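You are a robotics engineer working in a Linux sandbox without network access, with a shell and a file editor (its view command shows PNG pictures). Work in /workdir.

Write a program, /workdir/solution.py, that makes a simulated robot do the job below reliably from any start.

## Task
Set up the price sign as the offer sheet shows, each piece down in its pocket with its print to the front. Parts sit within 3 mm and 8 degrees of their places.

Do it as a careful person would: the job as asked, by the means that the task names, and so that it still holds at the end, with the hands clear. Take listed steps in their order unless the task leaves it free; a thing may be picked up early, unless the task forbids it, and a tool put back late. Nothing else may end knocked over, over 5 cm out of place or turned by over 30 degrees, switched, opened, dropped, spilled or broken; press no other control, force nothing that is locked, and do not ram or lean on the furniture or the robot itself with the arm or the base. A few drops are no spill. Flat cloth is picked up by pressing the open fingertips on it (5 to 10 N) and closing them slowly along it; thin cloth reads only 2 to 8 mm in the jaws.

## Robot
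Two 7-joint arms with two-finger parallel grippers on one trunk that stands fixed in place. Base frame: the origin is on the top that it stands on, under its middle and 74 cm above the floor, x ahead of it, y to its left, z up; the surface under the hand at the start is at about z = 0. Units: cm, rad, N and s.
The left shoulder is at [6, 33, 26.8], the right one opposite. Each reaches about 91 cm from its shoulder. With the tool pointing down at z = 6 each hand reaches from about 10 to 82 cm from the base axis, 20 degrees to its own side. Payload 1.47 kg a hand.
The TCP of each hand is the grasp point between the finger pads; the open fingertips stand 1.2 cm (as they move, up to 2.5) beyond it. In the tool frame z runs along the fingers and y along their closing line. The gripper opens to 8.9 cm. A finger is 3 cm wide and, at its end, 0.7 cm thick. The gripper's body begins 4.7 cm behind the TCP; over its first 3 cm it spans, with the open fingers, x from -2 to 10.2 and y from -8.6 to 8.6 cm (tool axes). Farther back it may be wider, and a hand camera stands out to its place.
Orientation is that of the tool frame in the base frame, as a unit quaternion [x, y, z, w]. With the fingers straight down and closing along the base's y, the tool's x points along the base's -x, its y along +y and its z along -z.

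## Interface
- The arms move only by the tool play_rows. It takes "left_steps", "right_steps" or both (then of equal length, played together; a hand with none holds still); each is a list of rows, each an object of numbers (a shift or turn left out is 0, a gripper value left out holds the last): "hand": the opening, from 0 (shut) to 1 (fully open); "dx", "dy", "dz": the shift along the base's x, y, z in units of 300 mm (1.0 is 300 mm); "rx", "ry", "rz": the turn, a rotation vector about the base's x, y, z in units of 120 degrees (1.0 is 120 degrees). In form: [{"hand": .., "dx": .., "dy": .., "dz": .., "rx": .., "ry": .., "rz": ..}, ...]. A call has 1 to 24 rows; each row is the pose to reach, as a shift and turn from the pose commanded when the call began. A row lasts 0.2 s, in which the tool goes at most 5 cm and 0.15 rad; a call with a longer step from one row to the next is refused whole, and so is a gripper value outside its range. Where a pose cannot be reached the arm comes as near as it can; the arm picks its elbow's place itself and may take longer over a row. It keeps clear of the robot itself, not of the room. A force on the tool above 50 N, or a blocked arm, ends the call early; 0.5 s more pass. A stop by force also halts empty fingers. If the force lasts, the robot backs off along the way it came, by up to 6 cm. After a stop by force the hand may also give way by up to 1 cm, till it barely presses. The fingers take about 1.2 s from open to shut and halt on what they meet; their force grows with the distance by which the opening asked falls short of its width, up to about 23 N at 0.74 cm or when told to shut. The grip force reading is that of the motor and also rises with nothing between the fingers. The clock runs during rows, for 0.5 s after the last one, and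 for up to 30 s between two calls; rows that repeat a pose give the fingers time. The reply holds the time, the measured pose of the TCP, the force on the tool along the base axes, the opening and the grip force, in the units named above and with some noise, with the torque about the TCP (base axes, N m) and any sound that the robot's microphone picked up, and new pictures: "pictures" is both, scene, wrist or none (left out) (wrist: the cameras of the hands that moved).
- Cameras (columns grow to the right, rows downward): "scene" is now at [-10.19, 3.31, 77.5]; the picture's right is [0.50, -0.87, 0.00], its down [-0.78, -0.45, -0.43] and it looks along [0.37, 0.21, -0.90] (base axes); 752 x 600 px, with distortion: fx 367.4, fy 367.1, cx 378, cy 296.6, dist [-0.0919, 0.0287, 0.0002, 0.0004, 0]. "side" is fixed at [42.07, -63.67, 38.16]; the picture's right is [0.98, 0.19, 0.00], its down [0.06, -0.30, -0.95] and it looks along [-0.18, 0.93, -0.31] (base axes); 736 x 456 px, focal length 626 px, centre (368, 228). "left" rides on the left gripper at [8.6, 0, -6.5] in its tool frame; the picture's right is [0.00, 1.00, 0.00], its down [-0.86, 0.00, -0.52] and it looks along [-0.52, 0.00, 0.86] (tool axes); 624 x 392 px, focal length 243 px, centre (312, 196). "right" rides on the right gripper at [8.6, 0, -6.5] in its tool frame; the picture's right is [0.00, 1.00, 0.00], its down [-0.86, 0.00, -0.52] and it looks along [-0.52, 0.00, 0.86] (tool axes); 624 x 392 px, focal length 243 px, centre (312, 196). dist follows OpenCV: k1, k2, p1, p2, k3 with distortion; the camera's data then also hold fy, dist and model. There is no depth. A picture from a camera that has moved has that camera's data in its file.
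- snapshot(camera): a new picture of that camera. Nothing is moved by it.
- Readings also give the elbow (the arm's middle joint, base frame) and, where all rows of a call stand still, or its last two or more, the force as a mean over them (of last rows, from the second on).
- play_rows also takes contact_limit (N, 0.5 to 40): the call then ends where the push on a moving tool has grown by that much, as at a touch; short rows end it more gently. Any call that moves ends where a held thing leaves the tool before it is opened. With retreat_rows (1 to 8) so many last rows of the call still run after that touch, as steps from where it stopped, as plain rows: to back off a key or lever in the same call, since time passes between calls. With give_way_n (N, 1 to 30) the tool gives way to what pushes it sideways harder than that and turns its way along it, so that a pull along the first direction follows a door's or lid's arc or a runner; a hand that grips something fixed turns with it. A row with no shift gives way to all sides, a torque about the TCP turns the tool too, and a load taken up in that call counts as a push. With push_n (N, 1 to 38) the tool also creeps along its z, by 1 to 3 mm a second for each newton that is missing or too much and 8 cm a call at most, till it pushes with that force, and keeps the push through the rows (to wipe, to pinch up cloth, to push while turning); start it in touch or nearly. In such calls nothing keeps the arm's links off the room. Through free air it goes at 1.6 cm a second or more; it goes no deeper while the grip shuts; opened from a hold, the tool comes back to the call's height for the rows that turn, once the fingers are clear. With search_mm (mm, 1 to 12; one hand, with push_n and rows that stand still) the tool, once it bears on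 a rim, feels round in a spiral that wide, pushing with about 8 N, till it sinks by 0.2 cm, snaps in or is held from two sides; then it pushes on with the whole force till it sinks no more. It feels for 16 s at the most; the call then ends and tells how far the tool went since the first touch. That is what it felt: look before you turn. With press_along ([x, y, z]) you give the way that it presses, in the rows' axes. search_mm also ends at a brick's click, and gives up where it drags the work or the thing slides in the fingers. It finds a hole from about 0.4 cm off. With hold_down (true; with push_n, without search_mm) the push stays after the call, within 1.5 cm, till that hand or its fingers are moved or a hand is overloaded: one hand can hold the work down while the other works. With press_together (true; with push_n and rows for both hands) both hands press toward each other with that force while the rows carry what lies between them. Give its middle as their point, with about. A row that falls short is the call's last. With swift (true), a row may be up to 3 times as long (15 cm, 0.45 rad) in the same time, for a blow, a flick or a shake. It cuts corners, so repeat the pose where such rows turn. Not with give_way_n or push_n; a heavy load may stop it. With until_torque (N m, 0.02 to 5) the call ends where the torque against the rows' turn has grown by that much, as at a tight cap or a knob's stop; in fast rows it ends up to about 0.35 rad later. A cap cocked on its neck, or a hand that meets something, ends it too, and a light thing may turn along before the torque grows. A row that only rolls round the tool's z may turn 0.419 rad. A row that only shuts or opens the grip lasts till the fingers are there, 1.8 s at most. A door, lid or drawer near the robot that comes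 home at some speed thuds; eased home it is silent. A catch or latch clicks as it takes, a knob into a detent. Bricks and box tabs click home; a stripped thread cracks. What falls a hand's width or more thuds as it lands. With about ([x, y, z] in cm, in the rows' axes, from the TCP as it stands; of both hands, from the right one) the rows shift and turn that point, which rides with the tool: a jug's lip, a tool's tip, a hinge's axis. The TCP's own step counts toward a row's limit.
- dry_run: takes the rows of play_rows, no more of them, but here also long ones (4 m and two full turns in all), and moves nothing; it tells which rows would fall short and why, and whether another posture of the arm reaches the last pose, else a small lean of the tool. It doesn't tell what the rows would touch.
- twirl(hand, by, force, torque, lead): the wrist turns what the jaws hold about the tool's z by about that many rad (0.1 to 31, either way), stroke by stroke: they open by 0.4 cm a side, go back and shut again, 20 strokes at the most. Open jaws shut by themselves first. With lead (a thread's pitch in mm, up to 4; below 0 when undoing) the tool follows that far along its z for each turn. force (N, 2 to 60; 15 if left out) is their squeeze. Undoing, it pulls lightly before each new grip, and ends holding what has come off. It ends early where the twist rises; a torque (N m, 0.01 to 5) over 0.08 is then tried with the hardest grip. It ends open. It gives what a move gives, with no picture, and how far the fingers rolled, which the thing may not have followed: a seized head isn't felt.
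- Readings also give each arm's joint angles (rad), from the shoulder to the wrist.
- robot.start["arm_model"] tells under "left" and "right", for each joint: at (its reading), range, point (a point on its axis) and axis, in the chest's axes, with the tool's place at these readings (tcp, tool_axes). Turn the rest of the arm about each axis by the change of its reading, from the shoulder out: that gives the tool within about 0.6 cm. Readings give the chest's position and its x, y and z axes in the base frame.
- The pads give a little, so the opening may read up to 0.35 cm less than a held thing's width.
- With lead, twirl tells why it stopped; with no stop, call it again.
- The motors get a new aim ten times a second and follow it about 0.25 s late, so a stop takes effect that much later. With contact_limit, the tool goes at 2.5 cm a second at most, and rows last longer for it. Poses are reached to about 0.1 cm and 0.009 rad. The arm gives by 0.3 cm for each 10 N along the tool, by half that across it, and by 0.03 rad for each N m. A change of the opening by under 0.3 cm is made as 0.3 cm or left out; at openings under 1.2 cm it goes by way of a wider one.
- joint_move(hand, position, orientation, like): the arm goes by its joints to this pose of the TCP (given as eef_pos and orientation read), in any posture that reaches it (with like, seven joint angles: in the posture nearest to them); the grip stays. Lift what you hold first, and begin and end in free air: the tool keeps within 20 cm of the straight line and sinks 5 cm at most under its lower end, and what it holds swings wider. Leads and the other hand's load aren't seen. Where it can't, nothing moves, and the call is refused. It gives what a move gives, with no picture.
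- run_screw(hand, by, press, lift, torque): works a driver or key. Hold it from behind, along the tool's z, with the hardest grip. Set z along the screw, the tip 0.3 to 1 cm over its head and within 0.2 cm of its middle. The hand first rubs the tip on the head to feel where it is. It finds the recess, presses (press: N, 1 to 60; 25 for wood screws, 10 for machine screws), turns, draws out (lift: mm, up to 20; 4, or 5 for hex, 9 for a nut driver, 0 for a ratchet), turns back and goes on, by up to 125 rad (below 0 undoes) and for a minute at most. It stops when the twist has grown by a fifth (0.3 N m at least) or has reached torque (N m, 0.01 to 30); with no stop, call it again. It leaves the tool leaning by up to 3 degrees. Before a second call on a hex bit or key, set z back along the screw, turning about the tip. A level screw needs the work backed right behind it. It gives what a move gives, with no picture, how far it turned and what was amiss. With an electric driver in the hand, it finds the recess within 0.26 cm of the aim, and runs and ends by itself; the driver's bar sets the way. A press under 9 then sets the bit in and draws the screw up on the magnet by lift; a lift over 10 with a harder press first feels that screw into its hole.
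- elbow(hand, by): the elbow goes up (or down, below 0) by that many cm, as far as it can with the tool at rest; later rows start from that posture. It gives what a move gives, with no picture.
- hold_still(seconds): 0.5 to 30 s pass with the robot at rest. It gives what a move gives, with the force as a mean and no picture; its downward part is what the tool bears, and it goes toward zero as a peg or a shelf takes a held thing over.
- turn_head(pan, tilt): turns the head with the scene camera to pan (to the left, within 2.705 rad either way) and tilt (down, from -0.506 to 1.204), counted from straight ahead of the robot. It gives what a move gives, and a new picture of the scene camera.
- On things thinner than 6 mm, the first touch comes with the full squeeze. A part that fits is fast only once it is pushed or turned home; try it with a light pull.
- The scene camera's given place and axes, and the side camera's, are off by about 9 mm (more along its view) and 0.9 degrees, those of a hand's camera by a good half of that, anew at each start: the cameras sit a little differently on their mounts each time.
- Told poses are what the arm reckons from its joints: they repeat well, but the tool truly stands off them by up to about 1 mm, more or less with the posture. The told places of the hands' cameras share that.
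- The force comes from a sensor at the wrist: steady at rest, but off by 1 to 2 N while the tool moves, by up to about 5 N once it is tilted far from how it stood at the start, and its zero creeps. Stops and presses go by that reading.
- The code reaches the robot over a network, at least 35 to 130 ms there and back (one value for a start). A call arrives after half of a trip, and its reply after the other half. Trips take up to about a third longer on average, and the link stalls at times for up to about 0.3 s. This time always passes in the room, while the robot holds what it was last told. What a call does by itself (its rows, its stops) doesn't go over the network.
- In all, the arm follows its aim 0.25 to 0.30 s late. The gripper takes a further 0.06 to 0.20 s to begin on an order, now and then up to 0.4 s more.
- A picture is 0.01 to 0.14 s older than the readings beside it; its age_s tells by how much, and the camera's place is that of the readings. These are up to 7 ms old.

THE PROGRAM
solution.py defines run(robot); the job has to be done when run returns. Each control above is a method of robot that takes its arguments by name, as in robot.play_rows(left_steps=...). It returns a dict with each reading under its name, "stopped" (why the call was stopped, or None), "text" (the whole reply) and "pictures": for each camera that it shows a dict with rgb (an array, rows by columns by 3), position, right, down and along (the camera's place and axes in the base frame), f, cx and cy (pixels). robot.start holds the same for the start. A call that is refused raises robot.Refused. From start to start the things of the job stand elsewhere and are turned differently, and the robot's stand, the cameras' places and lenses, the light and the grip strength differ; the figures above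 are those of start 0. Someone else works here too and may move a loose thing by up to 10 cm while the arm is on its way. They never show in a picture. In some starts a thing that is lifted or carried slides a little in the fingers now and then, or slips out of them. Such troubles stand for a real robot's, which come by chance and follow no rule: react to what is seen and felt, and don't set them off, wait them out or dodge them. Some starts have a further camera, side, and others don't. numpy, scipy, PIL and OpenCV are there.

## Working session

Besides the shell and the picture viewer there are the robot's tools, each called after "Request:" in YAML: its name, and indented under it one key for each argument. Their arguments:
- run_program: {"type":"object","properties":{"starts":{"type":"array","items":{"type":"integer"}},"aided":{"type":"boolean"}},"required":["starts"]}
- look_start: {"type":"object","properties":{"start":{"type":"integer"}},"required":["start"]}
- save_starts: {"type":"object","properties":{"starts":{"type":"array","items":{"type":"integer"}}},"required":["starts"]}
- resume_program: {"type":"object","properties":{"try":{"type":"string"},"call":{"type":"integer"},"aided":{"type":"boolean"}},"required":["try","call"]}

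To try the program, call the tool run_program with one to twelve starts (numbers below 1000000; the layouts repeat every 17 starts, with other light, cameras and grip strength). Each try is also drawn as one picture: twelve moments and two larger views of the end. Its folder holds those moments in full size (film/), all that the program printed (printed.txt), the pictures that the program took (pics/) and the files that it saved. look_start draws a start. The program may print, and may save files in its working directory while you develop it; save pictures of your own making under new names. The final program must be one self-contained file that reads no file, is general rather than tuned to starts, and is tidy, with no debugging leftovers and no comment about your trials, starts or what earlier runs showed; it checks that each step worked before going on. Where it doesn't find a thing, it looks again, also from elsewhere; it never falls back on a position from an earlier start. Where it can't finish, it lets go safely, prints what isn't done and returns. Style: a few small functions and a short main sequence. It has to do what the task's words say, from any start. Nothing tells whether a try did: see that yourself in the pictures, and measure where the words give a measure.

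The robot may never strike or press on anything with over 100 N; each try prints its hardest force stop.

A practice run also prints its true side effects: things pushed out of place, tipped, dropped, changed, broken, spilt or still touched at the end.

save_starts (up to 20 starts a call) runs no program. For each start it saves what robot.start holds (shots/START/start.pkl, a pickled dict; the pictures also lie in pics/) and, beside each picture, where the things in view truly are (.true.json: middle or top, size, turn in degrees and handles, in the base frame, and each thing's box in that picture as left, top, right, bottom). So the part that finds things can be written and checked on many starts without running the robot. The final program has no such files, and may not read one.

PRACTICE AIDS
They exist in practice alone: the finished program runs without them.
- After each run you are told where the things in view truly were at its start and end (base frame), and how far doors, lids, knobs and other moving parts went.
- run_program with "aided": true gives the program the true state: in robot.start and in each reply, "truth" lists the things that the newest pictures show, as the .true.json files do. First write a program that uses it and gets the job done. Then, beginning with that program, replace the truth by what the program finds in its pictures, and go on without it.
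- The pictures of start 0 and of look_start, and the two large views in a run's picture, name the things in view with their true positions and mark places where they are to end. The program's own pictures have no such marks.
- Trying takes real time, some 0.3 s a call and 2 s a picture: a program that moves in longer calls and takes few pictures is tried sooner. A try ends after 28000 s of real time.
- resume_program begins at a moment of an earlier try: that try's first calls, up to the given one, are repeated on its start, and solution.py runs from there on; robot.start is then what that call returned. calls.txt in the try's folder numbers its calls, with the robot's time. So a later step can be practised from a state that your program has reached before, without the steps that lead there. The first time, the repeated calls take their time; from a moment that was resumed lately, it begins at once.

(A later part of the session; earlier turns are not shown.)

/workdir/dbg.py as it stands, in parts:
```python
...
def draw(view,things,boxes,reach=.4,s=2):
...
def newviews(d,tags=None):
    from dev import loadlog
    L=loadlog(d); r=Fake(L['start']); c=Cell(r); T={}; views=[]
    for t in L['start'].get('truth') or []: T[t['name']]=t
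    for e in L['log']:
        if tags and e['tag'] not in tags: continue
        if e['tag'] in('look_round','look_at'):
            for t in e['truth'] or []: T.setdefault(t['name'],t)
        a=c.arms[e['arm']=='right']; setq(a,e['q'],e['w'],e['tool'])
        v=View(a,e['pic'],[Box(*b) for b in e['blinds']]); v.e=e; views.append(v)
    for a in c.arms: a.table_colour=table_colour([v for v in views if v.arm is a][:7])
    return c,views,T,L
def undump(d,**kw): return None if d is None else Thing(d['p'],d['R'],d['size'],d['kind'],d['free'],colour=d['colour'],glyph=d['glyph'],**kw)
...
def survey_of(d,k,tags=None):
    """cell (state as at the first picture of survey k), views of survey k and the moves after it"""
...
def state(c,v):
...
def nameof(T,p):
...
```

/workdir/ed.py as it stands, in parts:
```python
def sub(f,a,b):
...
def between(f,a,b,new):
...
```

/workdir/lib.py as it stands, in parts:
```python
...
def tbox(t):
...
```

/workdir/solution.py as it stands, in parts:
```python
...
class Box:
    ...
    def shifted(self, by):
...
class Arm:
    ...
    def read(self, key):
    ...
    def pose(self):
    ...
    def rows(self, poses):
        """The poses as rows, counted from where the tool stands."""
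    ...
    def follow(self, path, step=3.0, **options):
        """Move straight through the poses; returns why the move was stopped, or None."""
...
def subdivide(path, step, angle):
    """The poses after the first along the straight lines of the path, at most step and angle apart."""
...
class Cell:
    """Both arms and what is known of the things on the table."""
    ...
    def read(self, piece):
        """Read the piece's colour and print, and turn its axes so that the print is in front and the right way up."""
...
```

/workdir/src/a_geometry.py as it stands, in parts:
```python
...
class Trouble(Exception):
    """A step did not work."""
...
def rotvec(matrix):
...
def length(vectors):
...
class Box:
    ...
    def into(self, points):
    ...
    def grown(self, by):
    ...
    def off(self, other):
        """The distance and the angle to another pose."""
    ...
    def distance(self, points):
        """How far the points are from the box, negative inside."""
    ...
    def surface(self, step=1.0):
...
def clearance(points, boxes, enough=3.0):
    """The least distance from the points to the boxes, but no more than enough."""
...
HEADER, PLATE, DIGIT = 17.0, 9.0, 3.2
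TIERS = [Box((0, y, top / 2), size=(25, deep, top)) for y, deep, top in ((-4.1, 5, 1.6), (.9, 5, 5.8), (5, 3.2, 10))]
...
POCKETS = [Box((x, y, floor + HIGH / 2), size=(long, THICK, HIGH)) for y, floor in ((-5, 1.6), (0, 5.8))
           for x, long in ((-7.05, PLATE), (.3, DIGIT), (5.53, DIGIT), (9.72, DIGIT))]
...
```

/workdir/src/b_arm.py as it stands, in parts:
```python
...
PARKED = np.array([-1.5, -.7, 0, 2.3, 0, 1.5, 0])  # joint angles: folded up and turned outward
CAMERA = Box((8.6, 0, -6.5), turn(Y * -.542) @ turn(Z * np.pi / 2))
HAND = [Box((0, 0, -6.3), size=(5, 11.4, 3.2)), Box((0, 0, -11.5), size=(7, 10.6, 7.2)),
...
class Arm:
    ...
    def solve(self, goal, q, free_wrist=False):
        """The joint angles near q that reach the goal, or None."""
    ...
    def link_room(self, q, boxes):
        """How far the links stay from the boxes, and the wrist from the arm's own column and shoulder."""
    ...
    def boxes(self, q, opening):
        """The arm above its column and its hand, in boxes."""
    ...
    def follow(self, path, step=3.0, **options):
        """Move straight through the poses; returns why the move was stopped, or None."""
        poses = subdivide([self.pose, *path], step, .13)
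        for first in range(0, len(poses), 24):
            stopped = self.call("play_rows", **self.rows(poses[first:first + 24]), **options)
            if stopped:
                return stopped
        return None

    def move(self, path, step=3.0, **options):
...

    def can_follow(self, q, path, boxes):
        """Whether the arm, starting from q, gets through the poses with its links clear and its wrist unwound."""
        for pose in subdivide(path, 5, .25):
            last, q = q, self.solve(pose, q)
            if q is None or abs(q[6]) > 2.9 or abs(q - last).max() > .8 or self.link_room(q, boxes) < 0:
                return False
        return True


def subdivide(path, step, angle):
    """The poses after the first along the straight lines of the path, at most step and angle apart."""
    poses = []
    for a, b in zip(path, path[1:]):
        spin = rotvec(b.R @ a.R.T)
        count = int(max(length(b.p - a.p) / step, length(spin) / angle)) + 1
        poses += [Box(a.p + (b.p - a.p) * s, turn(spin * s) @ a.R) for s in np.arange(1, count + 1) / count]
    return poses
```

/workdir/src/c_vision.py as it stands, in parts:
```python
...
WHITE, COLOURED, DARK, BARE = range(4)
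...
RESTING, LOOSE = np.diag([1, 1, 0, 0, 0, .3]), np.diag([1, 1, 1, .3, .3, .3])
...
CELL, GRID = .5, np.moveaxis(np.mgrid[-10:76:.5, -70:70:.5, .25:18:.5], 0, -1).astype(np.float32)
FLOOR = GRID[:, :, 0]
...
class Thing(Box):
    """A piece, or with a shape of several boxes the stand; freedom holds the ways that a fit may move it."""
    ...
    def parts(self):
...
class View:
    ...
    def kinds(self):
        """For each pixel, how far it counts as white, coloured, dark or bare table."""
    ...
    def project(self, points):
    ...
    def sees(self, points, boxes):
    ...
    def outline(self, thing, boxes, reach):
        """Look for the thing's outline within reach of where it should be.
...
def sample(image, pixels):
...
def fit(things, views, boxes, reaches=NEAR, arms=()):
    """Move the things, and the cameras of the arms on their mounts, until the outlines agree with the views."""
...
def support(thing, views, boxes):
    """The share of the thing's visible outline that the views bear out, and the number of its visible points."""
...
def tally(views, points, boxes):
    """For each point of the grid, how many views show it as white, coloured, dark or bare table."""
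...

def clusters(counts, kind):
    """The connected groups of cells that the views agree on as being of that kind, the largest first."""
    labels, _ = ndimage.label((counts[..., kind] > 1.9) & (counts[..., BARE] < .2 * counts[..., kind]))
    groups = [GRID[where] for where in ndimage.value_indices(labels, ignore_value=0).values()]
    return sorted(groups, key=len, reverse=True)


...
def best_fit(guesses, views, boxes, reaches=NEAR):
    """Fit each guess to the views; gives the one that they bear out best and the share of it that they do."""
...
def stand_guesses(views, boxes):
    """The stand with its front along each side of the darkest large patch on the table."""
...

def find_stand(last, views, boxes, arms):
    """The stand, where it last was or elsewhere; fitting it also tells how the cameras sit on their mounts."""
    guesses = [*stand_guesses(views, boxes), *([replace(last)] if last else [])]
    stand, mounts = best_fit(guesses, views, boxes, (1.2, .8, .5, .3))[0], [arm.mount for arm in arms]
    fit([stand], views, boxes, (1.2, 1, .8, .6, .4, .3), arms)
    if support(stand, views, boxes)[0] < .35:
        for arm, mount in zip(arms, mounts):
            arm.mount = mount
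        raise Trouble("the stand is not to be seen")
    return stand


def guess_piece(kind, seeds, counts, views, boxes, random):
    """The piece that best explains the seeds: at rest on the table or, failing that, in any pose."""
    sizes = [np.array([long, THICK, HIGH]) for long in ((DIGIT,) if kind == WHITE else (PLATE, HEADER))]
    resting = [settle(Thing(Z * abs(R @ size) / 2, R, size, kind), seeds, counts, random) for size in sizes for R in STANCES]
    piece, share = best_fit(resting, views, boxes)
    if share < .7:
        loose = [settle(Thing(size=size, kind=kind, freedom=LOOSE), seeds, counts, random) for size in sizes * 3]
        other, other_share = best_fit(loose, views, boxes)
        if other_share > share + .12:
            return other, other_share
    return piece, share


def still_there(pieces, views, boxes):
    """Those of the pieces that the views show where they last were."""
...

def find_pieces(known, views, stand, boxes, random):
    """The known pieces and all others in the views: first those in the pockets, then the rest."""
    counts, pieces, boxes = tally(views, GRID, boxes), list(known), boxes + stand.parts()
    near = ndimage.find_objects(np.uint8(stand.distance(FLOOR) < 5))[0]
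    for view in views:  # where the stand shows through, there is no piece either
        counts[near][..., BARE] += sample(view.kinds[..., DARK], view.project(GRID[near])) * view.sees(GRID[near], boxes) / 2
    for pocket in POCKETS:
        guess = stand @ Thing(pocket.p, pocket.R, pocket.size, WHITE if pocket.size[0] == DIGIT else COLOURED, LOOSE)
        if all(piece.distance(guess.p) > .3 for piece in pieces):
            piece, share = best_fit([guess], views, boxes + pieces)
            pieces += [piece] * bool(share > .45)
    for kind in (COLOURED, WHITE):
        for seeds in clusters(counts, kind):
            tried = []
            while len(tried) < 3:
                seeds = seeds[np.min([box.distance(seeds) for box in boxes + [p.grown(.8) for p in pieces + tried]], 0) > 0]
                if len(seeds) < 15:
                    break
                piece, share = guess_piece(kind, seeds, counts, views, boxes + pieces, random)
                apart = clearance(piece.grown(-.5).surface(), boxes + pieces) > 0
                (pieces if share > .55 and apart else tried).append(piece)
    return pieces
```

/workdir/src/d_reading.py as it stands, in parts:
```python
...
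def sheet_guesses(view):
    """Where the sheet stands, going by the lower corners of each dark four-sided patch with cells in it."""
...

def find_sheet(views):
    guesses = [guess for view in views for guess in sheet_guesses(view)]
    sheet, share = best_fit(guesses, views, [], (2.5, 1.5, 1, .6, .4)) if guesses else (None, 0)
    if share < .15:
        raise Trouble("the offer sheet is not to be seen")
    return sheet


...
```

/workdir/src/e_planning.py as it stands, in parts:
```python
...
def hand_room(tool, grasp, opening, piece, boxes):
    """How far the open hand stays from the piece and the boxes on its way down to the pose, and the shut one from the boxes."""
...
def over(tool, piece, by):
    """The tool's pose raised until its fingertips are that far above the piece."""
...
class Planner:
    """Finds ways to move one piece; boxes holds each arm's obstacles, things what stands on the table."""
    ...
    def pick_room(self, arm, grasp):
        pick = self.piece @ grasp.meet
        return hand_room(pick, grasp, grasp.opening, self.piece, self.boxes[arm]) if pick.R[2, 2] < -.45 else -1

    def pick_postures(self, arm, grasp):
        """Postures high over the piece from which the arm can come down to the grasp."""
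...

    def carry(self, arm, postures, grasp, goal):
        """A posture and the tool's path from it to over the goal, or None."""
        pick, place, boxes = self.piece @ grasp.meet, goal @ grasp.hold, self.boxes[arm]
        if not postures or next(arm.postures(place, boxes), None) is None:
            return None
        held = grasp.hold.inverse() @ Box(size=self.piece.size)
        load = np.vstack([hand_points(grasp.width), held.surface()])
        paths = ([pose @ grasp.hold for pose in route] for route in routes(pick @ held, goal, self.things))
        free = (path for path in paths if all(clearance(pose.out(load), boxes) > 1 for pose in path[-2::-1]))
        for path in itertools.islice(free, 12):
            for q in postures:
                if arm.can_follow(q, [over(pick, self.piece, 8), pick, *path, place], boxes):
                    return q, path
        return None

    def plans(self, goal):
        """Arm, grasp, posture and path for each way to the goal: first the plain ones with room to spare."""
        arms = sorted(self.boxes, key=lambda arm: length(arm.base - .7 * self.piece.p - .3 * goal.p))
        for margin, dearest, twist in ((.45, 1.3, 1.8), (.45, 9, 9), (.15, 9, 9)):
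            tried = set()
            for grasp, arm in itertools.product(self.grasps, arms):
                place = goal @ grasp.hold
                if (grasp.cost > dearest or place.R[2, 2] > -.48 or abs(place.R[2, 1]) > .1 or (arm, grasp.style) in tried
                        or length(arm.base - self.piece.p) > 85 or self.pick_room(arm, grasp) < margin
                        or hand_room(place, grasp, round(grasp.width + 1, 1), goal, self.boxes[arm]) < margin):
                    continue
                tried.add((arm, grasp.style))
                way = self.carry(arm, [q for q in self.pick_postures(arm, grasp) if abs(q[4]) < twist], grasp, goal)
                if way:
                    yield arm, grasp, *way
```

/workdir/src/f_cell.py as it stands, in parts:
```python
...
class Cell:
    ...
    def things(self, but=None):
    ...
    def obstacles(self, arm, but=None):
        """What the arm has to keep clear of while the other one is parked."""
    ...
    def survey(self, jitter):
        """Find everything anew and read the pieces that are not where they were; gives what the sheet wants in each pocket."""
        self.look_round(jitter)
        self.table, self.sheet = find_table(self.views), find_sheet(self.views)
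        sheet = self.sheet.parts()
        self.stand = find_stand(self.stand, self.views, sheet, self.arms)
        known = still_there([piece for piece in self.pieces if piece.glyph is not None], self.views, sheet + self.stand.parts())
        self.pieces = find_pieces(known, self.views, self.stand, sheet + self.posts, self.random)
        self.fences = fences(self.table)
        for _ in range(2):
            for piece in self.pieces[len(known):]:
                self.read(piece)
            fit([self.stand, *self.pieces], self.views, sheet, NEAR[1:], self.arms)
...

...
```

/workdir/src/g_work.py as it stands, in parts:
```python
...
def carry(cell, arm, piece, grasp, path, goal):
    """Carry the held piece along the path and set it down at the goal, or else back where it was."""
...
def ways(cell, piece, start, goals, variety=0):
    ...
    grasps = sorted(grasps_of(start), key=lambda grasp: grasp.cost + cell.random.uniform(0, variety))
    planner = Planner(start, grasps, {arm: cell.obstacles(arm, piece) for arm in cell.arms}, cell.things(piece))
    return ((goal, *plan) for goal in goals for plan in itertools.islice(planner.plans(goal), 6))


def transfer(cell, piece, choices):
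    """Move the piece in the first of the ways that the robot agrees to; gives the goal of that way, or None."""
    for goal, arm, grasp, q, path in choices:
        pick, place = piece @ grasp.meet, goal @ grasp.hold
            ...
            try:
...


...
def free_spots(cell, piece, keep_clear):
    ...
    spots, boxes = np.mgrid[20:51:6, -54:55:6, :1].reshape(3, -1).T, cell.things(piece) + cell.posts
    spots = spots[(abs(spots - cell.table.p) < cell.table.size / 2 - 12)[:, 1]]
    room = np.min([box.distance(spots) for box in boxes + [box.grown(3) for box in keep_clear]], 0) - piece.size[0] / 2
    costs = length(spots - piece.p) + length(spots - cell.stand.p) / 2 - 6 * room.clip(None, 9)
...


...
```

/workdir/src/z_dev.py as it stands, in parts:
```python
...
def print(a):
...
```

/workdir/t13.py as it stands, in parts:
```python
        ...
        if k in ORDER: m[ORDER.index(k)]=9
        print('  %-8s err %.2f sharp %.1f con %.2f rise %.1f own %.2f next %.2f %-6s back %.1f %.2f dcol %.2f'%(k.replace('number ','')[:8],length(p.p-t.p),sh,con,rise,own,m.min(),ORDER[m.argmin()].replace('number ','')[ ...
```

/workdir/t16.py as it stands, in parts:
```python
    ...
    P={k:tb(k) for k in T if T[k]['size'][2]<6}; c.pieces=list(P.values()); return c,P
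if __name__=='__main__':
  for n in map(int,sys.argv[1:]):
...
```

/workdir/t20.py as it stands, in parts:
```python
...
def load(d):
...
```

View /tmp/z.png

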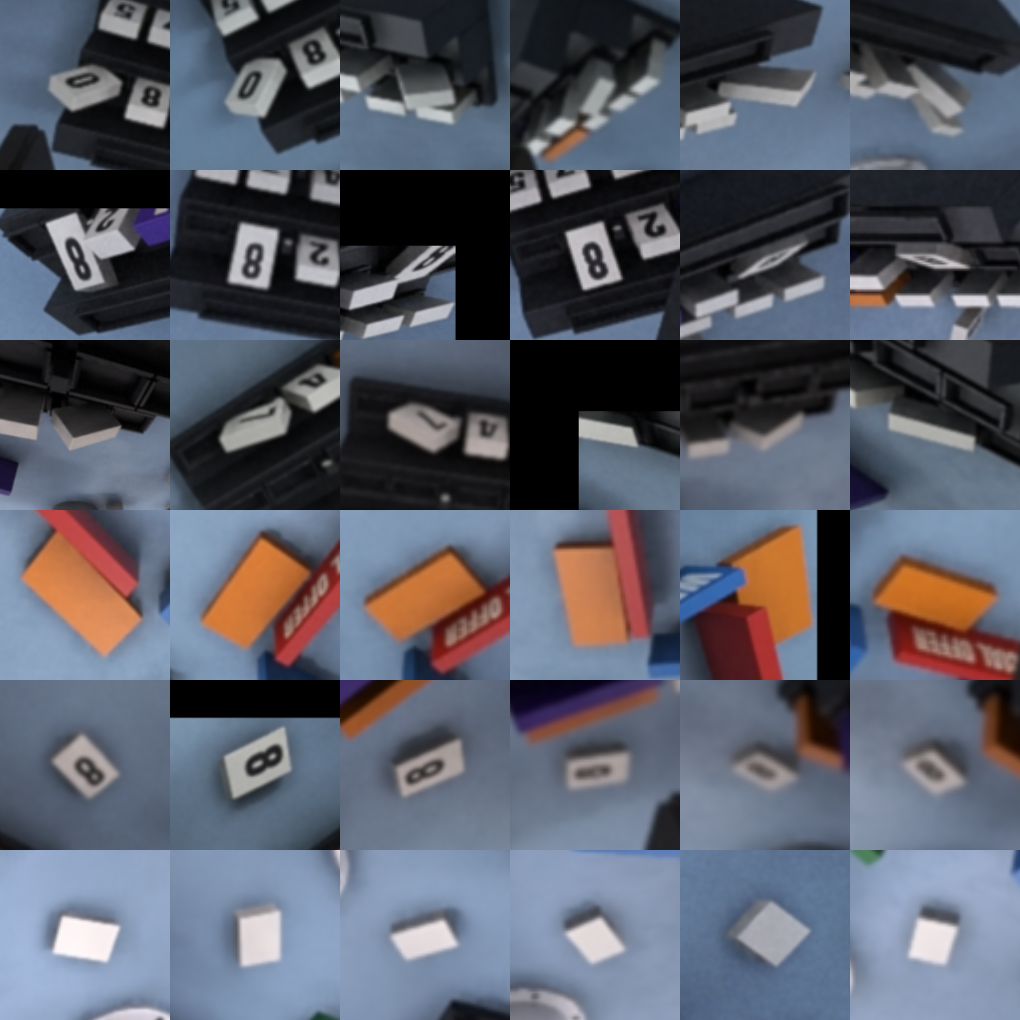

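```bash
cd /workdir; export OMP_NUM_THREADS=1; cat > t40.py <<'E'
from dbg import *
import lib
G=lib.__dict__
def prep(a):
    r,k,name=a.split(':'); d=glob.glob('runs/'+r.replace('_','_start'))[0]; c,V=survey_of(d,k,['look_round']); T=V[-1].T; c.views=V
    key=[x for x in T if name in x][0]; p=np.array(T[key]['centre']); sheet=c.sheet.parts()
    c.stand=find_stand(c.stand,V,sheet,c.arms); known=still_there([q for q in c.pieces if q.glyph is not None],V,sheet+c.stand.parts())
    return c,V,T,p,known
if __name__=='__main__':
  _g=G['guess_piece']; _c=G['clusters']
  for a in sys.argv[1:]:
    c,V,T,p,known=prep(a); print(a,p,'known',len(known),'mounts',[x.mount[:3] for x in c.arms])
    def guess(kind,seeds,*r):
        q,s=_g(kind,seeds,*r)
        if length(seeds-p).min()<3: print('   seeds',len(seeds),seeds.min(0),seeds.max(0),'->',q.p,q.R[2],q.size[0],'%.2f'%s)
        return q,s
    def cl(counts,kind):
        i=tuple(np.int32((p-GRID[0,0,0])/CELL+.5)); 
        if kind==WHITE: print('   counts',counts[i],counts[i[0],i[1],max(0,i[2]-1)])
        return _c(counts,kind)
    G.update(guess_piece=guess,clusters=cl)
    P=find_pieces(known,V,c.stand,c.sheet.parts()+c.posts,c.random); q=min(P,key=lambda q:length(q.p-p)); print('   =>',len(P),'err %.2f'%length(q.p-p))
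E
(timeout 500 python3 t40.py 013_22:14:zero 013_18:4:eight 013_13:6:seven > /tmp/a.txt 2>&1 & timeout 500 python3 t40.py 013_22:2:juice 013_13:21:eight 013_16:6:two 013_13:12:juice > /tmp/b.txt 2>&1; wait); cat /tmp/a.txt /tmp/b.txt
```

```text
013_22:14:zero [32.  -5.8  8.7] known 12 mounts [array([-0.19,  0.23, -1.54]), array([-0.33, -0.15,  0.27])]
   counts [6.86 0.   0.14 0.07] [6.62 0.   0.38 0.19]
   seeds 702 [29.5  -8.5   6.25] [35.5  16.   11.75] -> [27.98 -5.71  0.7 ] [0. 1. 0.] 3.2 0.44
   seeds 702 [29.5  -8.5   6.25] [35.5  16.   11.75] -> [32.06 -5.9   8.63] [ 0.61 -0.02 -0.79] 3.2 0.79
   seeds 423 [29.5  -7.5   6.25] [35.5  16.   11.75] -> [31.81 -5.94  8.59] [-0.92 -0.38  0.07] 3.2 0.39
   => 12 err 5.39
013_18:4:eight [33.2 -0.1  8. ] known 12 mounts [array([-0.22,  0.02, -0.66]), array([ 0.43,  0.07, -0.23])]
   counts [6.89 0.   0.11 0.06] [7.29 0.   0.53 0.27]
   seeds 796 [25.   -6.5   1.75] [35.5  14.5  10.75] -> [26.63 -4.77  2.4 ] [0. 0. 1.] 3.2 0.64
   seeds 783 [25.   -6.5   1.75] [35.5  14.5  10.75] -> [26.65 -4.75  2.4 ] [0. 0. 1.] 3.2 0.62
   seeds 783 [25.   -6.5   1.75] [35.5  14.5  10.75] -> [26.61 -4.79  2.4 ] [0. 0. 1.] 3.2 0.63
   => 12 err 5.21
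013_13:6:seven [27.   4.8  4.3] known 12 mounts [array([0.07, 0.42, 0.18]), array([-0.93,  0.14,  0.05])]
   counts [4.97 0.   2.03 1.02] [3.15 0.   3.85 1.93]
   seeds 202 [25.    2.    2.75] [28.   11.    6.75] -> [26.73  4.53  4.35] [ 0.79  0.32 -0.53] 3.2 0.58
   seeds 33 [28.5   4.    1.75] [30.    7.5   3.25] -> [27.14  4.57  4.27] [0.84 0.   0.55] 3.2 0.79
   seeds 33 [28.5   4.    1.75] [30.    7.5   3.25] -> [26.73  4.49  4.33] [-0.78 -0.31 -0.54] 3.2 0.57
   seeds 33 [28.5   4.    1.75] [30.    7.5   3.25] -> [26.74  4.57  4.35] [-0.76 -0.31 -0.57] 3.2 0.57
   => 12 err 5.10
013_22:2:juice [36.9 35.6  0.7] known 12 mounts [array([-0.14,  0.28, -1.39]), array([ 0.13, -0.17,  0.23])]
   seeds 1564 [32.   30.    0.25] [52.   38.5   6.75] -> [43.73 32.38  2.4 ] [0. 0. 1.] 17.0 0.69
   seeds 1558 [32.   30.    0.25] [52.   38.5   6.75] -> [43.73 32.38  2.4 ] [0. 0. 1.] 17.0 0.69
   seeds 1558 [32.   30.    0.25] [52.   38.5   6.75] -> [43.73 32.38  2.4 ] [0. 0. 1.] 17.0 0.69
   counts [0.   8.72 0.   0.  ] [0. 9. 0. 0.]
   seeds 26 [32.   33.5   0.25] [35.5  38.    1.25] -> [33.38 35.5   1.6 ] [-1.  0.  0.] 3.2 0.05
   seeds 18 [36.5  38.5   0.25] [41.   38.5   1.25] -> [39.32 36.31  0.7 ] [0. 1. 0.] 3.2 0.06
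   => 12 err 7.74
013_13:21:eight [12.7 15.9  0.7] known 9 mounts [array([0.03, 0.35, 0.15]), array([-0.87,  0.03,  0.01])]
   counts [7.68 0.   0.32 0.  ] [7.04 0.   0.96 0.  ]
   seeds 313 [11.   13.    0.25] [14.5  18.5   3.25] -> [12.67 15.66  0.7 ] [0. 1. 0.] 3.2 0.51
   seeds 53 [12.   13.5   2.25] [14.5  17.    3.25] -> [12.68 15.66  0.7 ] [0. 1. 0.] 3.2 0.50
   seeds 53 [12.   13.5   2.25] [14.5  17.    3.25] -> [12.68 15.67  0.7 ] [0. 1. 0.] 3.2 0.51
   => 12 err 11.29
013_16:6:two [20.  30.   0.7] known 12 mounts [array([ 0.01, -0.31,  0.33]), array([-0.76, -0.32, -0.61])]
   counts [9. 0. 0. 0.] [9. 0. 0. 0.]
   seeds 230 [17.5  27.5   0.25] [22.5  32.5   2.25] -> [19.98 30.06  0.7 ] [0. 1. 0.] 3.2 0.48
   seeds 16 [19.5  28.    2.25] [21.5  30.5   2.25] -> [19.98 30.05  0.7 ] [0. 1. 0.] 3.2 0.48
   seeds 16 [19.5  28.    2.25] [21.5  30.5   2.25] -> [19.98 30.06  0.7 ] [0. 1. 0.] 3.2 0.48
   => 12 err 12.75
013_13:12:juice [18.2 15.8  0.7] known 11 mounts [array([-0.04,  0.65,  0.2 ]), array([-0.74,  0.25, -0.02])]
   seeds 2587 [ 9.5  11.    0.25] [21.5  20.5   5.75] -> [12.38 16.13  0.7 ] [0. 1. 0.] 9.0 0.66
   seeds 1815 [11.   11.    0.25] [21.5  20.5   5.75] -> [12.38 16.13  0.7 ] [0. 1. 0.] 9.0 0.67
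   seeds 1815 [11.   11.    0.25] [21.5  20.5   5.75] -> [12.38 16.13  0.7 ] [0. 1. 0.] 9.0 0.67
   seeds 1815 [11.   11.    0.25] [21.5  20.5   5.75] -> [12.38 16.13  0.7 ] [0. 1. 0.] 9.0 0.67
   counts [0. 9. 0. 0.] [0. 9. 0. 0.]
   => 12 err 5.83
```

```bash
cd /workdir; export OMP_NUM_THREADS=1; cat > t41.py <<'E'
from dbg import *
ims=[]
for k in (1,2,3,4,7):
    c,V=survey_of('runs/013_start12',k); v=[v for v in V if v.tag=='take'][0]; state(c,v); p=min(c.pieces,key=lambda q:length(q.p-v.T['juice plate']['centre']))
    print(k,v.arm.name,v.tool.p,v.tool.R[:,2],v.tool.R[:,0],v.e['w'],v.e['q'],'piece',p.p,v.T['juice plate']['centre'],v.T['juice plate']['yaw'],v.T['water plate']['centre'])
    if k in(1,7): ims.append(draw(v,[p],c.things(p),.3,1))
cv2.imwrite('/tmp/z.png',np.hstack(ims))
E
timeout 300 python3 t41.py; sed -n '64,72p;176,184p' runs/013_start12/calls.txt | tr '\n' ';'
```

```text
1 left [23.7  23.71 10.34] [-0.01 -0.71 -0.71] [ 0.    0.71 -0.71] 2.6 [-0.71 -0.74  0.44  3.1   1.    1.39  0.58] piece [23.71 19.04  2.4 ] [23.7, 19.1, 2.4] -91.0 [27.5, 16.5, 2.4]
2 left [23.68 23.67  9.96] [-0.01 -0.71 -0.7 ] [-0.01 -0.7   0.71] 2.6 [-0.73 -0.71  0.46  3.09  1.01  1.38 -2.58] piece [23.71 19.04  2.4 ] [23.7, 19.1, 2.4] -91.0 [27.5, 16.5, 2.4]
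3 left [23.75 23.68 10.34] [-0.01 -0.71 -0.7 ] [ 0.01  0.7  -0.71] 2.6 [-0.76 -0.74  0.49  3.09  1.02  1.42  0.56] piece [23.72 19.04  2.4 ] [23.7, 19.1, 2.4] -91.0 [27.5, 16.5, 2.4]
4 left [23.71 23.67 10.35] [-0.01 -0.71 -0.71] [ 0.01  0.71 -0.71] 2.6 [-0.73 -0.74  0.46  3.09  1.01  1.4   0.58] piece [23.71 19.02  2.4 ] [23.7, 19.1, 2.4] -91.0 [27.5, 16.5, 2.4]
7 left [23.74 23.63  9.88] [-0.   -0.71 -0.71] [-0.01 -0.71  0.71] 2.6 [ 0.49 -1.49 -1.62  3.13 -0.86  1.18 -1.29] piece [23.7  18.99  2.4 ] [23.7, 19.1, 2.4] -91.0 [27.5, 16.5, 2.4]
64 123.7 s dry_run;65 125.5 s play_rows;66 126.9 s play_rows;67 126.9 s snapshot;68 128.4 s play_rows;69 129.8 s play_rows;70 131.2 s play_rows;71 132.0 s play_rows;72 133.4 s play_rows;176 354.1 s dry_run;177 355.9 s play_rows;178 357.3 s play_rows;179 357.4 s snapshot;180 358.3 s play_rows;181 359.7 s play_rows;182 361.1 s play_rows;183 361.9 s play_rows;184 363.3 s play_rows;
```

View /tmp/z.png

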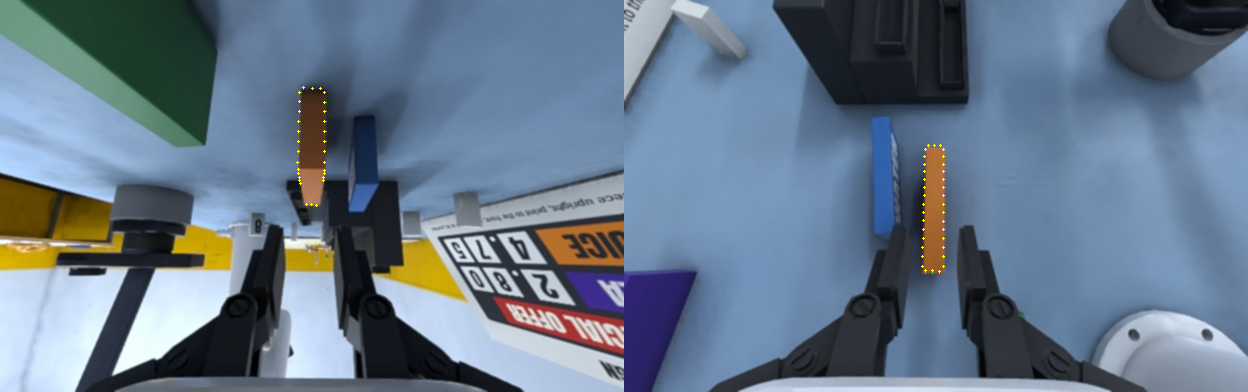

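```bash
cd /workdir; cat src/[a-y]*.py > solution.py; cat >> solution.py <<'E'

def run(robot):
    np.set_printoptions(suppress=True,linewidth=200,precision=2)
    c=Cell(robot); L,R=c.arms; print(L.pose.p,L.joints)
    g=L.pose.shifted(Z*-4.5)
    print(robot.dry_run(**L.rows(subdivide([L.pose,g],1,.1)))['text'][:300])
    print(L.follow([g],1,contact_limit=6),L.pose.p,L.joints,L.read('force'),L.reading['text'][-300:])
    robot.snapshot(camera='scene')
E
```

```text
(no output)
```

Request:
resume_program:
  try: "runs/013_start12"
  call: 67

```text
start 12: the program ran to its end; ended at 128 s after 3 calls; force stops 0; side effects: none; picture: runs/014_start12/film.png
truly, at the start (base frame, cm): offer header middle [40.8, 39.7, 2.4], turned 31.0 degrees; cola plate middle [45.2, 28.0, 2.4], turned 81.0 degrees; number two block middle [31.2, -46.8, 2.4], turned 99.0 degrees; number eight block middle [11.3, -16.5, 2.4], turned 140.0 degrees; number zero block middle [34.5, -36.0, 2.4], turned 141.0 degrees; juice plate middle [23.7, 19.1, 2.4], turned -91.0 degrees; number four block middle [41.7, -27.0, 2.4], turned 104.0 degrees; number seven block middle [45.4, 1.1, 2.4], turned -20.0 degrees; number five block middle [42.8, -13.1, 2.4], turned 12.0 degrees; offer sheet middle [62.2, -5.1, 13.3], turned -100.0 degrees; number one block middle [26.2, -39.5, 2.4], turned -93.0 degrees; price sign stand middle [27.0, -4.7, 5.5], turned -90.0 degrees; number three block middle [18.0, -32.0, 2.4], turned -90.0 degrees; water plate middle [27.5, 16.5, 2.4], turned -85.0 degrees
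truly, at the end (base frame, cm): offer header middle [40.8, 39.7, 2.4], turned 31.0 degrees; cola plate middle [45.2, 28.0, 2.4], turned 81.0 degrees; number two block middle [31.2, -46.8, 2.4], turned 99.0 degrees; number eight block middle [11.3, -16.5, 2.4], turned 140.0 degrees; number zero block middle [34.5, -36.0, 2.4], turned 141.0 degrees; juice plate middle [23.7, 19.1, 2.4], turned -91.0 degrees; number four block middle [41.7, -27.0, 2.4], turned 104.0 degrees; number seven block middle [45.4, 1.1, 2.4], turned -20.0 degrees; number five block middle [42.8, -13.1, 2.4], turned 12.0 degrees; water plate middle [27.5, 16.5, 2.4], turned -85.0 degrees; tea plate middle [18.2, 30.5, 2.4], turned -83.0 degrees; price sign stand middle [27.0, -4.7, 5.5], turned -90.0 degrees; number one block middle [26.2, -39.5, 2.4], turned -93.0 degrees; number three block middle [18.0, -32.0, 2.4], turned -90.0 degrees
[23.7  23.74 10.35] [-0.71 -0.74  0.44  3.1   1.    1.39  0.58]
left hand would fall short: row 1, 2, 3, 4, 5 (row 1: the arm would meet the robot's body; short by 0.7 cm and 0.0 rad; another posture of the arm reaches the last pose)
None [23.78 23.74 10.14] [-0.71 -0.73  0.44  3.1   1.01  1.37  0.58] [-0.1  0.   0.1] 
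right_joint angles: [-1.538, -0.703, 0.026, 2.304, 0.016, 1.497, -0.017]
right_elbow: [5.6, -18.0, 52.51]
left joints allow a turn about the tool's z of: [0.0, -0.349]
chest position: [0.01, -0.01, 26.8]
chest axes: [[1.0, 0.0, 0.0], [0.0, 1.0, 0.0], [0.0, 0.0, 1.0]]
head pan, tilt: [-0.045, 1.108]
```

```bash
cd /workdir; export OMP_NUM_THREADS=1; python3 - <<'E'
from ed import *
between('c_vision.py','def find_stand(','def guess_piece(','''def find_stand(last, views, boxes, arms):
    """The stand, where it last was or elsewhere; its first fit also tells how the cameras sit on their mounts."""
    guesses = [*stand_guesses(views, boxes), *([replace(last)] if last else [])]
    stand = best_fit(guesses, views, boxes, (1.2, .8, .5, .3))[0]
    fit([stand], views, boxes, (1.2, 1, .8, .6, .4, .3), () if last else arms)
    if support(stand, views, boxes)[0] < .35:
        for arm in () if last else arms:
            arm.mount = np.zeros(6)
        raise Trouble("the stand is not to be seen")
    return stand


''')
between('c_vision.py','def find_pieces(',None,'''def unexplained(views, stand, boxes):
    """The tally over the grid without what the boxes account for; where the stand shows through, there is no piece either."""
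    counts, near = tally(views, GRID, boxes), ndimage.find_objects(np.uint8(stand.distance(FLOOR) < 5))[0]
    for view in views:
        dark = sample(view.kinds[..., DARK], view.project(GRID[near]))
        counts[near][..., BARE] += dark * view.sees(GRID[near], boxes + stand.parts()) / 2
    counts[near][np.min([(stand @ tier).distance(GRID[near]) for tier in TIERS], 0) < 0] = np.eye(4)[BARE]
    return counts


def find_pieces(known, views, stand, boxes, random):
    """The known pieces and all others in the views: first those in the pockets, then the rest, round by round."""
    pieces, solid = list(known), boxes + [stand @ tier for tier in TIERS]
    for pocket in POCKETS:
        guess = stand @ Thing(pocket.p, pocket.R, pocket.size, WHITE if pocket.size[0] == DIGIT else COLOURED, LOOSE)
        if all(piece.distance(guess.p) > .3 for piece in pieces):
            piece, share = best_fit([guess], views, boxes + stand.parts() + pieces)
            pieces += [piece] * bool(share > .65)
    for _ in range(6):
        counts, before = unexplained(views, stand, boxes + pieces), len(pieces)
        for kind in (COLOURED, WHITE):
            for seeds in clusters(counts, kind):
                piece, share = guess_piece(kind, seeds, counts, views, boxes + stand.parts() + pieces, random)
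                pieces += [piece] * bool(share > .45 and clearance(piece.grown(-.5).surface(), solid + pieces) > 0)
        if len(pieces) == before:
            break
    return pieces
''')
sub('c_vision.py','    return sorted(groups, key=len, reverse=True)','    return sorted((group for group in groups if len(group) > 20), key=len, reverse=True)')
sub('d_reading.py','''def find_sheet(views):
    guesses = [guess for view in views for guess in sheet_guesses(view)]
''','''def find_sheet(last, views):
    guesses = [guess for view in views for guess in sheet_guesses(view)] + ([replace(last)] if last else [])
''')
sub('f_cell.py','find_sheet(self.views)','find_sheet(self.sheet, self.views)')
sub('b_arm.py','''        if stopped:
            raise Trouble(f"the {self.name} arm was stopped: {stopped}")

    def grip''','''        if stopped or self.pose.off(path[-1])[0] > .5:
            raise Trouble(f"the {self.name} arm was stopped: {stopped or 'it fell short'}")

    def grip''')
between('b_arm.py','    def can_follow(','def subdivide','''    def can_follow(self, q, path, boxes, bounds=UNWOUND):
        """Whether the arm, starting from q, gets through the poses with its links clear and its joints within the bounds."""
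        for pose in subdivide(path, 5, .25):
            last, q = q, self.solve(pose, q)
            if q is None or np.any(abs(q) > bounds) or abs(q - last).max() > .8 or self.link_room(q, boxes) < 0:
                return False
        return True


''')
sub('b_arm.py','CAMERA = ','''UNWOUND = np.array([9, 9, 9, 9, 9, 9, 2.9])  # bounds for the joint angles that keep the wrist from its stop,
EASY = np.array([9, 9, 9, 2.98, 1.8, 9, 2.9])  # and also the arm from folding tight or twisting
CAMERA = ''')
sub('e_planning.py','def carry(self, arm, postures, grasp, goal):','def carry(self, arm, grasp, goal, bounds):')
sub('e_planning.py','''self.boxes[arm]
        if not postures or''','''self.boxes[arm]
        postures = [q for q in self.pick_postures(arm, grasp) if arm.can_follow(q, [over(pick, self.piece, 8), pick], boxes, bounds)]
        if not postures or''')
sub('e_planning.py','if not postures or next(arm.postures(place, boxes), None) is None:','if not postures or not any(np.all(abs(q) < bounds)[()] for q in arm.postures(place, boxes)):'.replace('np.all(abs(q) < bounds)[()]','q[3] < bounds[3]'))
sub('e_planning.py','*path, place], boxes):','*path, place], boxes, bounds):')
between('e_planning.py','    def plans(self',None,'''    def plans(self, goal):
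        """Arm, grasp, posture and path for each way to the goal: first the easy ones with room to spare."""
        for margin, dearest, bounds in ((.45, 1.3, EASY), (.3, 9, EASY), (.3, 9, UNWOUND), (.1, 9, UNWOUND)):
            tried = set()
            for grasp, arm in itertools.product(self.grasps, self.boxes):
                place = goal @ grasp.hold
                if (grasp.cost > dearest or place.R[2, 2] > -.48 or abs(place.R[2, 1]) > .1 or (arm, grasp.style) in tried
                        or length(arm.base - self.piece.p) > 85 or self.pick_room(arm, grasp) < margin
                        or hand_room(place, grasp, round(grasp.width + 1, 1), goal, self.boxes[arm]) < margin):
                    continue
                tried.add((arm, grasp.style))
                way = self.carry(arm, grasp, goal, bounds)
                if way:
                    yield arm, grasp, *way
''')
sub('g_work.py','''    planner = Planner(start, grasps, {arm: cell.obstacles(arm, piece) for arm in cell.arms}, cell.things(piece))
''','''    arms = sorted(cell.arms, key=lambda arm: length(arm.base - .7 * start.p - .3 * cell.stand.p) + cell.random.uniform(0, 60 * variety))
    planner = Planner(start, grasps, {arm: cell.obstacles(arm, piece) for arm in arms}, cell.things(piece))
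''')
sub('g_work.py','for goal, arm, grasp, q, path in choices:','for goal, arm, grasp, q, path in itertools.islice(choices, 10):')
sub('g_work.py','''    spots = spots[(abs(spots - cell.table.p) < cell.table.size / 2 - 12)[:, 1]]
''','''    reach = np.min([length(spots - arm.base) for arm in cell.arms], 0)
    spots = spots[(reach > 25) & (abs(spots - cell.table.p) < cell.table.size / 2 - 12)[:, 1]]
''')
E
cat > t42.py <<'E'
# pieces only: anomalies against the truth
from dbg import *
import lib
G=lib.__dict__; _g=G['guess_piece']; C=[]
def guess(*r):
    q,s=_g(*r); C.append((q,s)); return q,s
G.update(guess_piece=guess)
for a in sys.argv[1:]:
    r,k=a.split(':'); d=glob.glob('runs/'+r.replace('_','_start'))[0]; c,V=survey_of(d,k,['look_round']); T=V[-1].T; t0=time.time(); C.clear()
    c.sheet=find_sheet(c.sheet,V); sheet=c.sheet.parts()
    c.stand=find_stand(c.stand,V,sheet,c.arms); known=still_there([q for q in c.pieces if q.glyph is not None],V,sheet+c.stand.parts())
    P=find_pieces(known,V,c.stand,sheet+c.posts,c.random); err=lambda q:length(T[nameof(T,q)]['centre']-q.p); nm=lambda k:k.replace('number ','')[:3]
    miss=[nm(k) for k in T if 'stand' not in k and 'sheet' not in k and min(length(q.p-T[k]['centre']) for q in P)>.45]
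    print(a,'%.0fs n%d'%(time.time()-t0,len(P)),'MISS '+' '.join(miss) if miss else '',' '.join('%s%s:%.2f/e%.1f%s'%('+' if q in P else '-',nm(nameof(T,q)),s,err(q),'L'*int(q.freedom[2,2])) for q,s in C if (q in P and (s<.65 or err(q)>.3 or q.freedom[2,2])) or (q not in P and (s>.33 or err(q)<.45))),flush=True)
E
(timeout 570 python3 t42.py 013_22:{2,3,14,15,16,17,20,22} 013_18:{4,5,6,10} 013_13:{3,4,6,7} > /tmp/a.txt 2>&1 & timeout 570 python3 t42.py 013_13:{1,8,9,12,21,22} 013_16:{1,3,6} 013_15:3 013_12:{8,9} 010_5:{4,5,8} 010_6:10 > /tmp/b.txt 2>&1; wait); cat /tmp/a.txt /tmp/b.txt | cut -c1-220
```

```text
013_22:2 17s n13  
013_22:3 18s n13  
013_22:14 18s n13  +zer:0.81/e0.1L
013_22:15 18s n13  +zer:0.83/e0.1L -eig:0.37/e5.5L
013_22:16 18s n13  +zer:0.82/e0.1L -eig:0.59/e3.1L -eig:0.58/e3.2L
013_22:17 18s n13  +zer:0.86/e0.1L -zer:0.37/e9.3 -zer:0.41/e9.0
013_22:20 18s n13  +zer:0.86/e0.1L -fiv:0.37/e3.1 -eig:0.51/e3.1L
013_22:22 16s n13  +zer:0.82/e0.1L
013_18:4 13s n13  +eig:0.91/e0.1L
013_18:5 16s n13  +eig:0.94/e0.1L -eig:0.96/e0.1L -zer:0.52/e1.6
013_18:6 15s n13  +eig:0.89/e0.1L -eig:0.68/e1.2L
013_18:10 17s n13  +eig:0.92/e0.1L -col:0.42/e9.1 -col:0.41/e9.4
013_13:3 17s n13  +jui:0.72/e0.3L -jui:0.48/e5.6 -jui:0.47/e5.6
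013_13:4 15s n13  +jui:0.83/e0.1L
013_13:6 15s n13  +sev:0.60/e0.3L -sev:0.62/e2.2
013_13:7 15s n13  -sev:0.48/e6.5 +sev:0.56/e0.4L -sev:0.60/e2.2
013_13:1 24s n13  -col:0.84/e0.1 -eig:0.75/e0.3 -tea:0.45/e2.4L -zer:0.62/e0.2 -zer:0.71/e0.0 -fou:0.73/e0.3
013_13:8 34s n13 MISS fou -col:0.67/e0.1 +fou:0.68/e0.6L +jui:0.62/e0.1 -jui:0.62/e0.1
013_13:9 32s n13 MISS fou -col:0.67/e0.1 -jui:0.65/e0.0
013_13:12 31s n13  -col:0.69/e0.1 -jui:0.72/e0.0
013_13:21 20s n13  +eig:0.62/e0.1
013_13:22 15s n13  +eig:0.61/e0.1
013_16:1 21s n14  -off:0.80/e0.1 -jui:0.54/e19.0 +two:0.63/e0.1 -zer:0.37/e1.2 +two:0.53/e9.9 -jui:0.50/e19.0 -two:0.68/e10.4
013_16:3 16s n13  +two:0.60/e0.0 -col:0.44/e9.3 -off:0.42/e8.7
013_16:6 17s n13  +two:0.63/e0.1
013_15:3 20s n13  -jui:0.67/e0.0
013_12:8 18s n13  +two:0.83/e0.1L -col:0.36/e5.9L -two:0.83/e0.1L -col:0.34/e5.9L
013_12:9 16s n13  
010_5:4 11s n12 MISS off -off:0.45/e3.9
010_5:5 26s n14 MISS off +off:0.58/e4.7L +off:0.70/e4.6L
010_5:8 18s n13  +off:0.80/e0.2L +two:0.64/e0.1
010_6:10 10s n13 MISS off -off:0.36/e6.5
```

```bash
cd /workdir; export OMP_NUM_THREADS=1; cat > t43.py <<'E'
from dbg import *
import lib
G=lib.__dict__; _b=G['best_fit']; _g=G['guess_piece']
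for a in sys.argv[1:]:
    r,k,name=a.split(':'); d=glob.glob('runs/'+r.replace('_','_start'))[0]; c,V=survey_of(d,k,['look_round']); T=V[-1].T
    c.sheet=find_sheet(c.sheet,V); sheet=c.sheet.parts(); G.update(guess_piece=_g,best_fit=_b)
    c.stand=find_stand(c.stand,V,sheet,c.arms); known=still_there([q for q in c.pieces if q.glyph is not None],V,sheet+c.stand.parts())
    err=lambda q:length(T[nameof(T,q)]['centre']-q.p); print(a,[ (t['centre'],t['yaw']) for k,t in T.items() if name in k])
    def guess(kind,seeds,counts,views,boxes,random):
        q,s=_g(kind,seeds,counts,views,boxes,random)
        if (name=='false' and err(q)>1 and s>.4) or name in nameof(T,q): print('   seeds',len(seeds),seeds.min(0),seeds.max(0),'->',q.p,q.R[2],q.size[0],'%.2f n%d'%(s,support(q,views,boxes)[1]))
        return q,s
    G.update(guess_piece=guess); find_pieces(known,V,c.stand,sheet+c.posts,c.random)
E
timeout 500 python3 t43.py 013_16:1:false 010_5:4:offer 010_5:5:offer 010_6:10:offer 013_13:8:four;  timeout 500 python3 t39.py 010_5:4:offer 010_5:5:offer 010_6:10:offer 013_13:8:four
```

```text
013_16:1:false []
   seeds 2550 [51.5  -3.5   0.25] [60.5  41.   13.25] -> [54.23 36.8   0.7 ] [0. 1. 0.] 3.2 0.54 n145
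   seeds 43 [ 54.5  -11.    15.25] [54.5  -1.   17.75] -> [52.29 -0.68  1.6 ] [-1.  0.  0.] 3.2 0.53 n218
   seeds 2354 [51.5   1.    0.25] [60.5  41.   13.25] -> [54.26 36.9   0.7 ] [0. 1. 0.] 3.2 0.50 n146
   seeds 26 [54.5  -6.5  15.25] [54.5  -1.   17.25] -> [52.96 -0.49  0.7 ] [0. 1. 0.] 3.2 0.68 n123
010_5:4:offer [([40.3, 9.9, 2.5], -90.0), ([65.6, 0.6, 13.3], -88.0)]
   seeds 2718 [38.5   0.5   0.25] [42.5  18.5   7.75] -> [39.45 13.31  0.7 ] [0. 1. 0.] 9.0 0.45 n168
   seeds 32 [42.    8.    0.25] [42.   18.    1.75] -> [40.55 15.6   0.7 ] [0. 1. 0.] 3.2 0.16 n159
010_5:5:offer [([40.3, 9.9, 2.5], -90.0), ([65.6, 0.6, 13.3], -88.0)]
   seeds 2935 [38.5   0.5   0.25] [43.5  18.5   7.75] -> [41.01 14.34  3.81] [-0.37  0.39 -0.84] 9.0 0.58 n227
   seeds 225 [45.   -8.5  11.75] [48.   -2.   17.75] -> [40.8   0.18  2.4 ] [0. 0. 1.] 17.0 0.08 n363
   seeds 33 [42.    6.    0.25] [42.   18.    1.25] -> [40.56 15.33  0.7 ] [0. 1. 0.] 3.2 0.24 n104
   seeds 1812 [39.    0.5   0.25] [43.   13.5   8.25] -> [40.86  5.47  3.44] [ 0.26 -0.48  0.84] 9.0 0.70 n177
   seeds 39 [45.   -6.5  11.75] [46.5  -4.5  15.25] -> [41.87  0.69  4.5 ] [-1.  0.  0.] 9.0 0.05 n292
010_6:10:offer [([43.0, -35.0, 8.5], 0.0), ([59.3, 19.3, 13.3], -91.0)]
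   seeds 854 [ 41.   -37.5    7.75] [ 46.   -32.5   17.75] -> [ 41.58 -33.15   2.4 ] [0. 0. 1.] 9.0 0.36 n279
013_13:8:four [([19.0, 9.2, 1.5], 159.0)]
   seeds 601 [15.    6.5   0.25] [21.5  15.5   4.25] -> [18.93  9.07  2.04] [-0.37 -0.88 -0.29] 3.2 0.68 n290
   seeds 111 [13.    4.   13.75] [15.5   7.5  17.75] -> [18.12  8.71  0.7 ] [0. 1. 0.] 3.2 0.27 n239
010_5:4:offer [40.3  9.9  2.5] [-4.6  8.3  2.5] 5 views, dist [49, 49, 57, 66, 67]
010_5:5:offer [40.3  9.9  2.5] [-4.6  8.3  2.5] 4 views, dist [49, 54, 57, 65]
010_6:10:offer [ 43.  -35.    8.5] [45.3 11.   8.5] 7 views, dist [33, 33, 40, 42, 54, 58, 63]
013_13:8:four [19.   9.2  1.5] [ -0.34 -10.13   1.5 ] 10 views, dist [42, 42, 46, 62, 65, 66, 67, 70, 73, 84]
```

View /tmp/z.png

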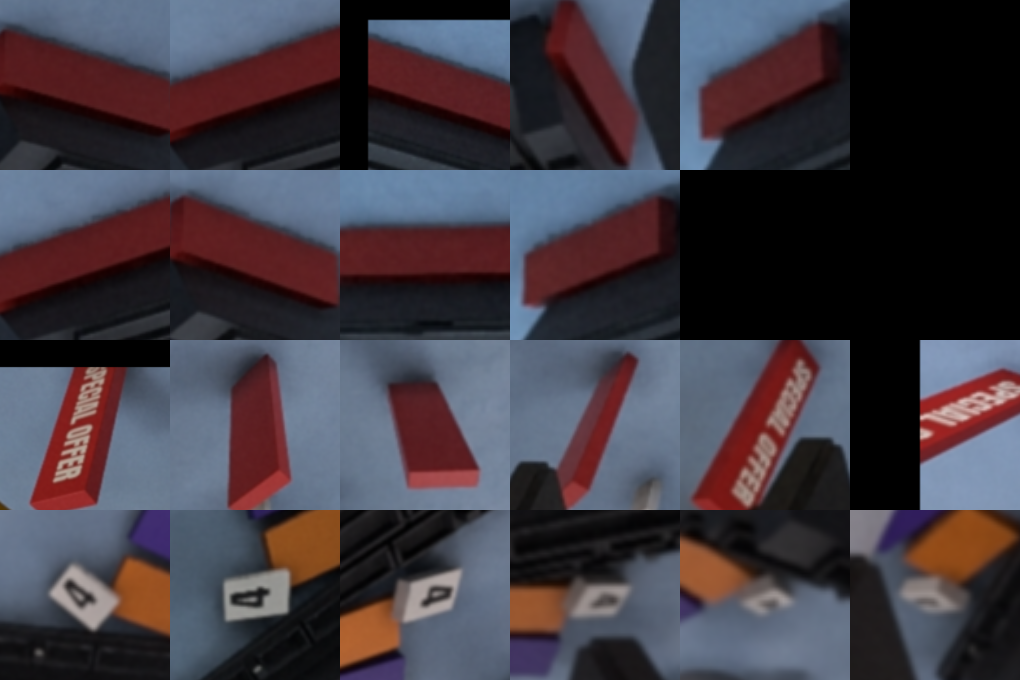

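```bash
cd /workdir; export OMP_NUM_THREADS=1; cat > t44.py <<'E'
from dbg import *
for d in sorted(glob.glob('runs/01[03]_start*')):
    o=[]
    for f in sorted(glob.glob(d+'/s/*.pkl'),key=lambda f:int(f.split('/')[-1][:-4]))[:12]:
        e=pickle.load(open(f,'rb'))['log'][-1]
        if e['sheet'] is None: continue
        s=undump(e['sheet']); t=tbox(e['T']['offer sheet']); dp=t.into(s.p); o.append((dp[0],dp[1],np.degrees(rotvec(s.R@t.R.T)[2])))
    o=np.array(o); print(d[5:],'first',o[0].round(1),'median',np.median(o,0).round(1),'max',abs(o).max(0).round(1))
E
timeout 500 python3 t44.py; cat > t45.py <<'E'
from dbg import *
c,V=survey_of('runs/013_start16',1,['look_round']); s=find_sheet(None,V); t=tbox(V[0].T['offer sheet']); print(t.into(s.p),support(s,V,[]))
vs=sorted(V,key=lambda v:-len(v.outline(s,[],.4)[0]))[:2]
cv2.imwrite('/tmp/z.png',np.hstack([draw(v,[s],[],.6,1) for v in vs]))
E
timeout 100 python3 t45.py
```

```text
010_start10 first [-0.2  0.4  0.4] median [-0.2  0.4  0.4] max [0.2 0.4 0.4]
010_start11 first [0.2 0.4 0.1] median [-0.   0.2  0.3] max [0.2 0.4 0.5]
010_start5 first [-0.  0.  0.] median [0.1 0.3 0.5] max [0.1 0.5 1. ]
010_start6 first [ 0.1  0.1 -0.3] median [-0.  0.  0.] max [0.1 0.1 0.3]
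013_start12 first [0.  0.2 0.4] median [0.  0.2 0.3] max [0.1 0.3 0.6]
013_start13 first [ 0.4  0.2 -0.2] median [0.1 0.3 0.3] max [0.4 0.4 0.6]
013_start14 first [-0.3  1.2  0. ] median [ 0.   0.2 -0.3] max [0.3 1.2 0.3]
013_start15 first [ 0.1  0.4 -0.7] median [ 0.1  0.2 -0.3] max [0.1 0.4 0.7]
013_start16 first [ 0.8  1.5 -0.5] median [ 0.   0.1 -0.1] max [0.8 1.5 0.5]
013_start18 first [-0.   0.6 -1. ] median [ 0.   0.3 -0.4] max [0.1 0.6 1. ]
013_start19 first [0.3 0.7 0.5] median [-0.   0.5 -0.2] max [0.3 0.7 0.5]
013_start22 first [-0.4 -0.2  1.2] median [-0.1  0.4  0.5] max [0.4 0.5 1.2]
[0.8  1.55 0.  ] (np.float64(0.2367757014426025), 2184)
```

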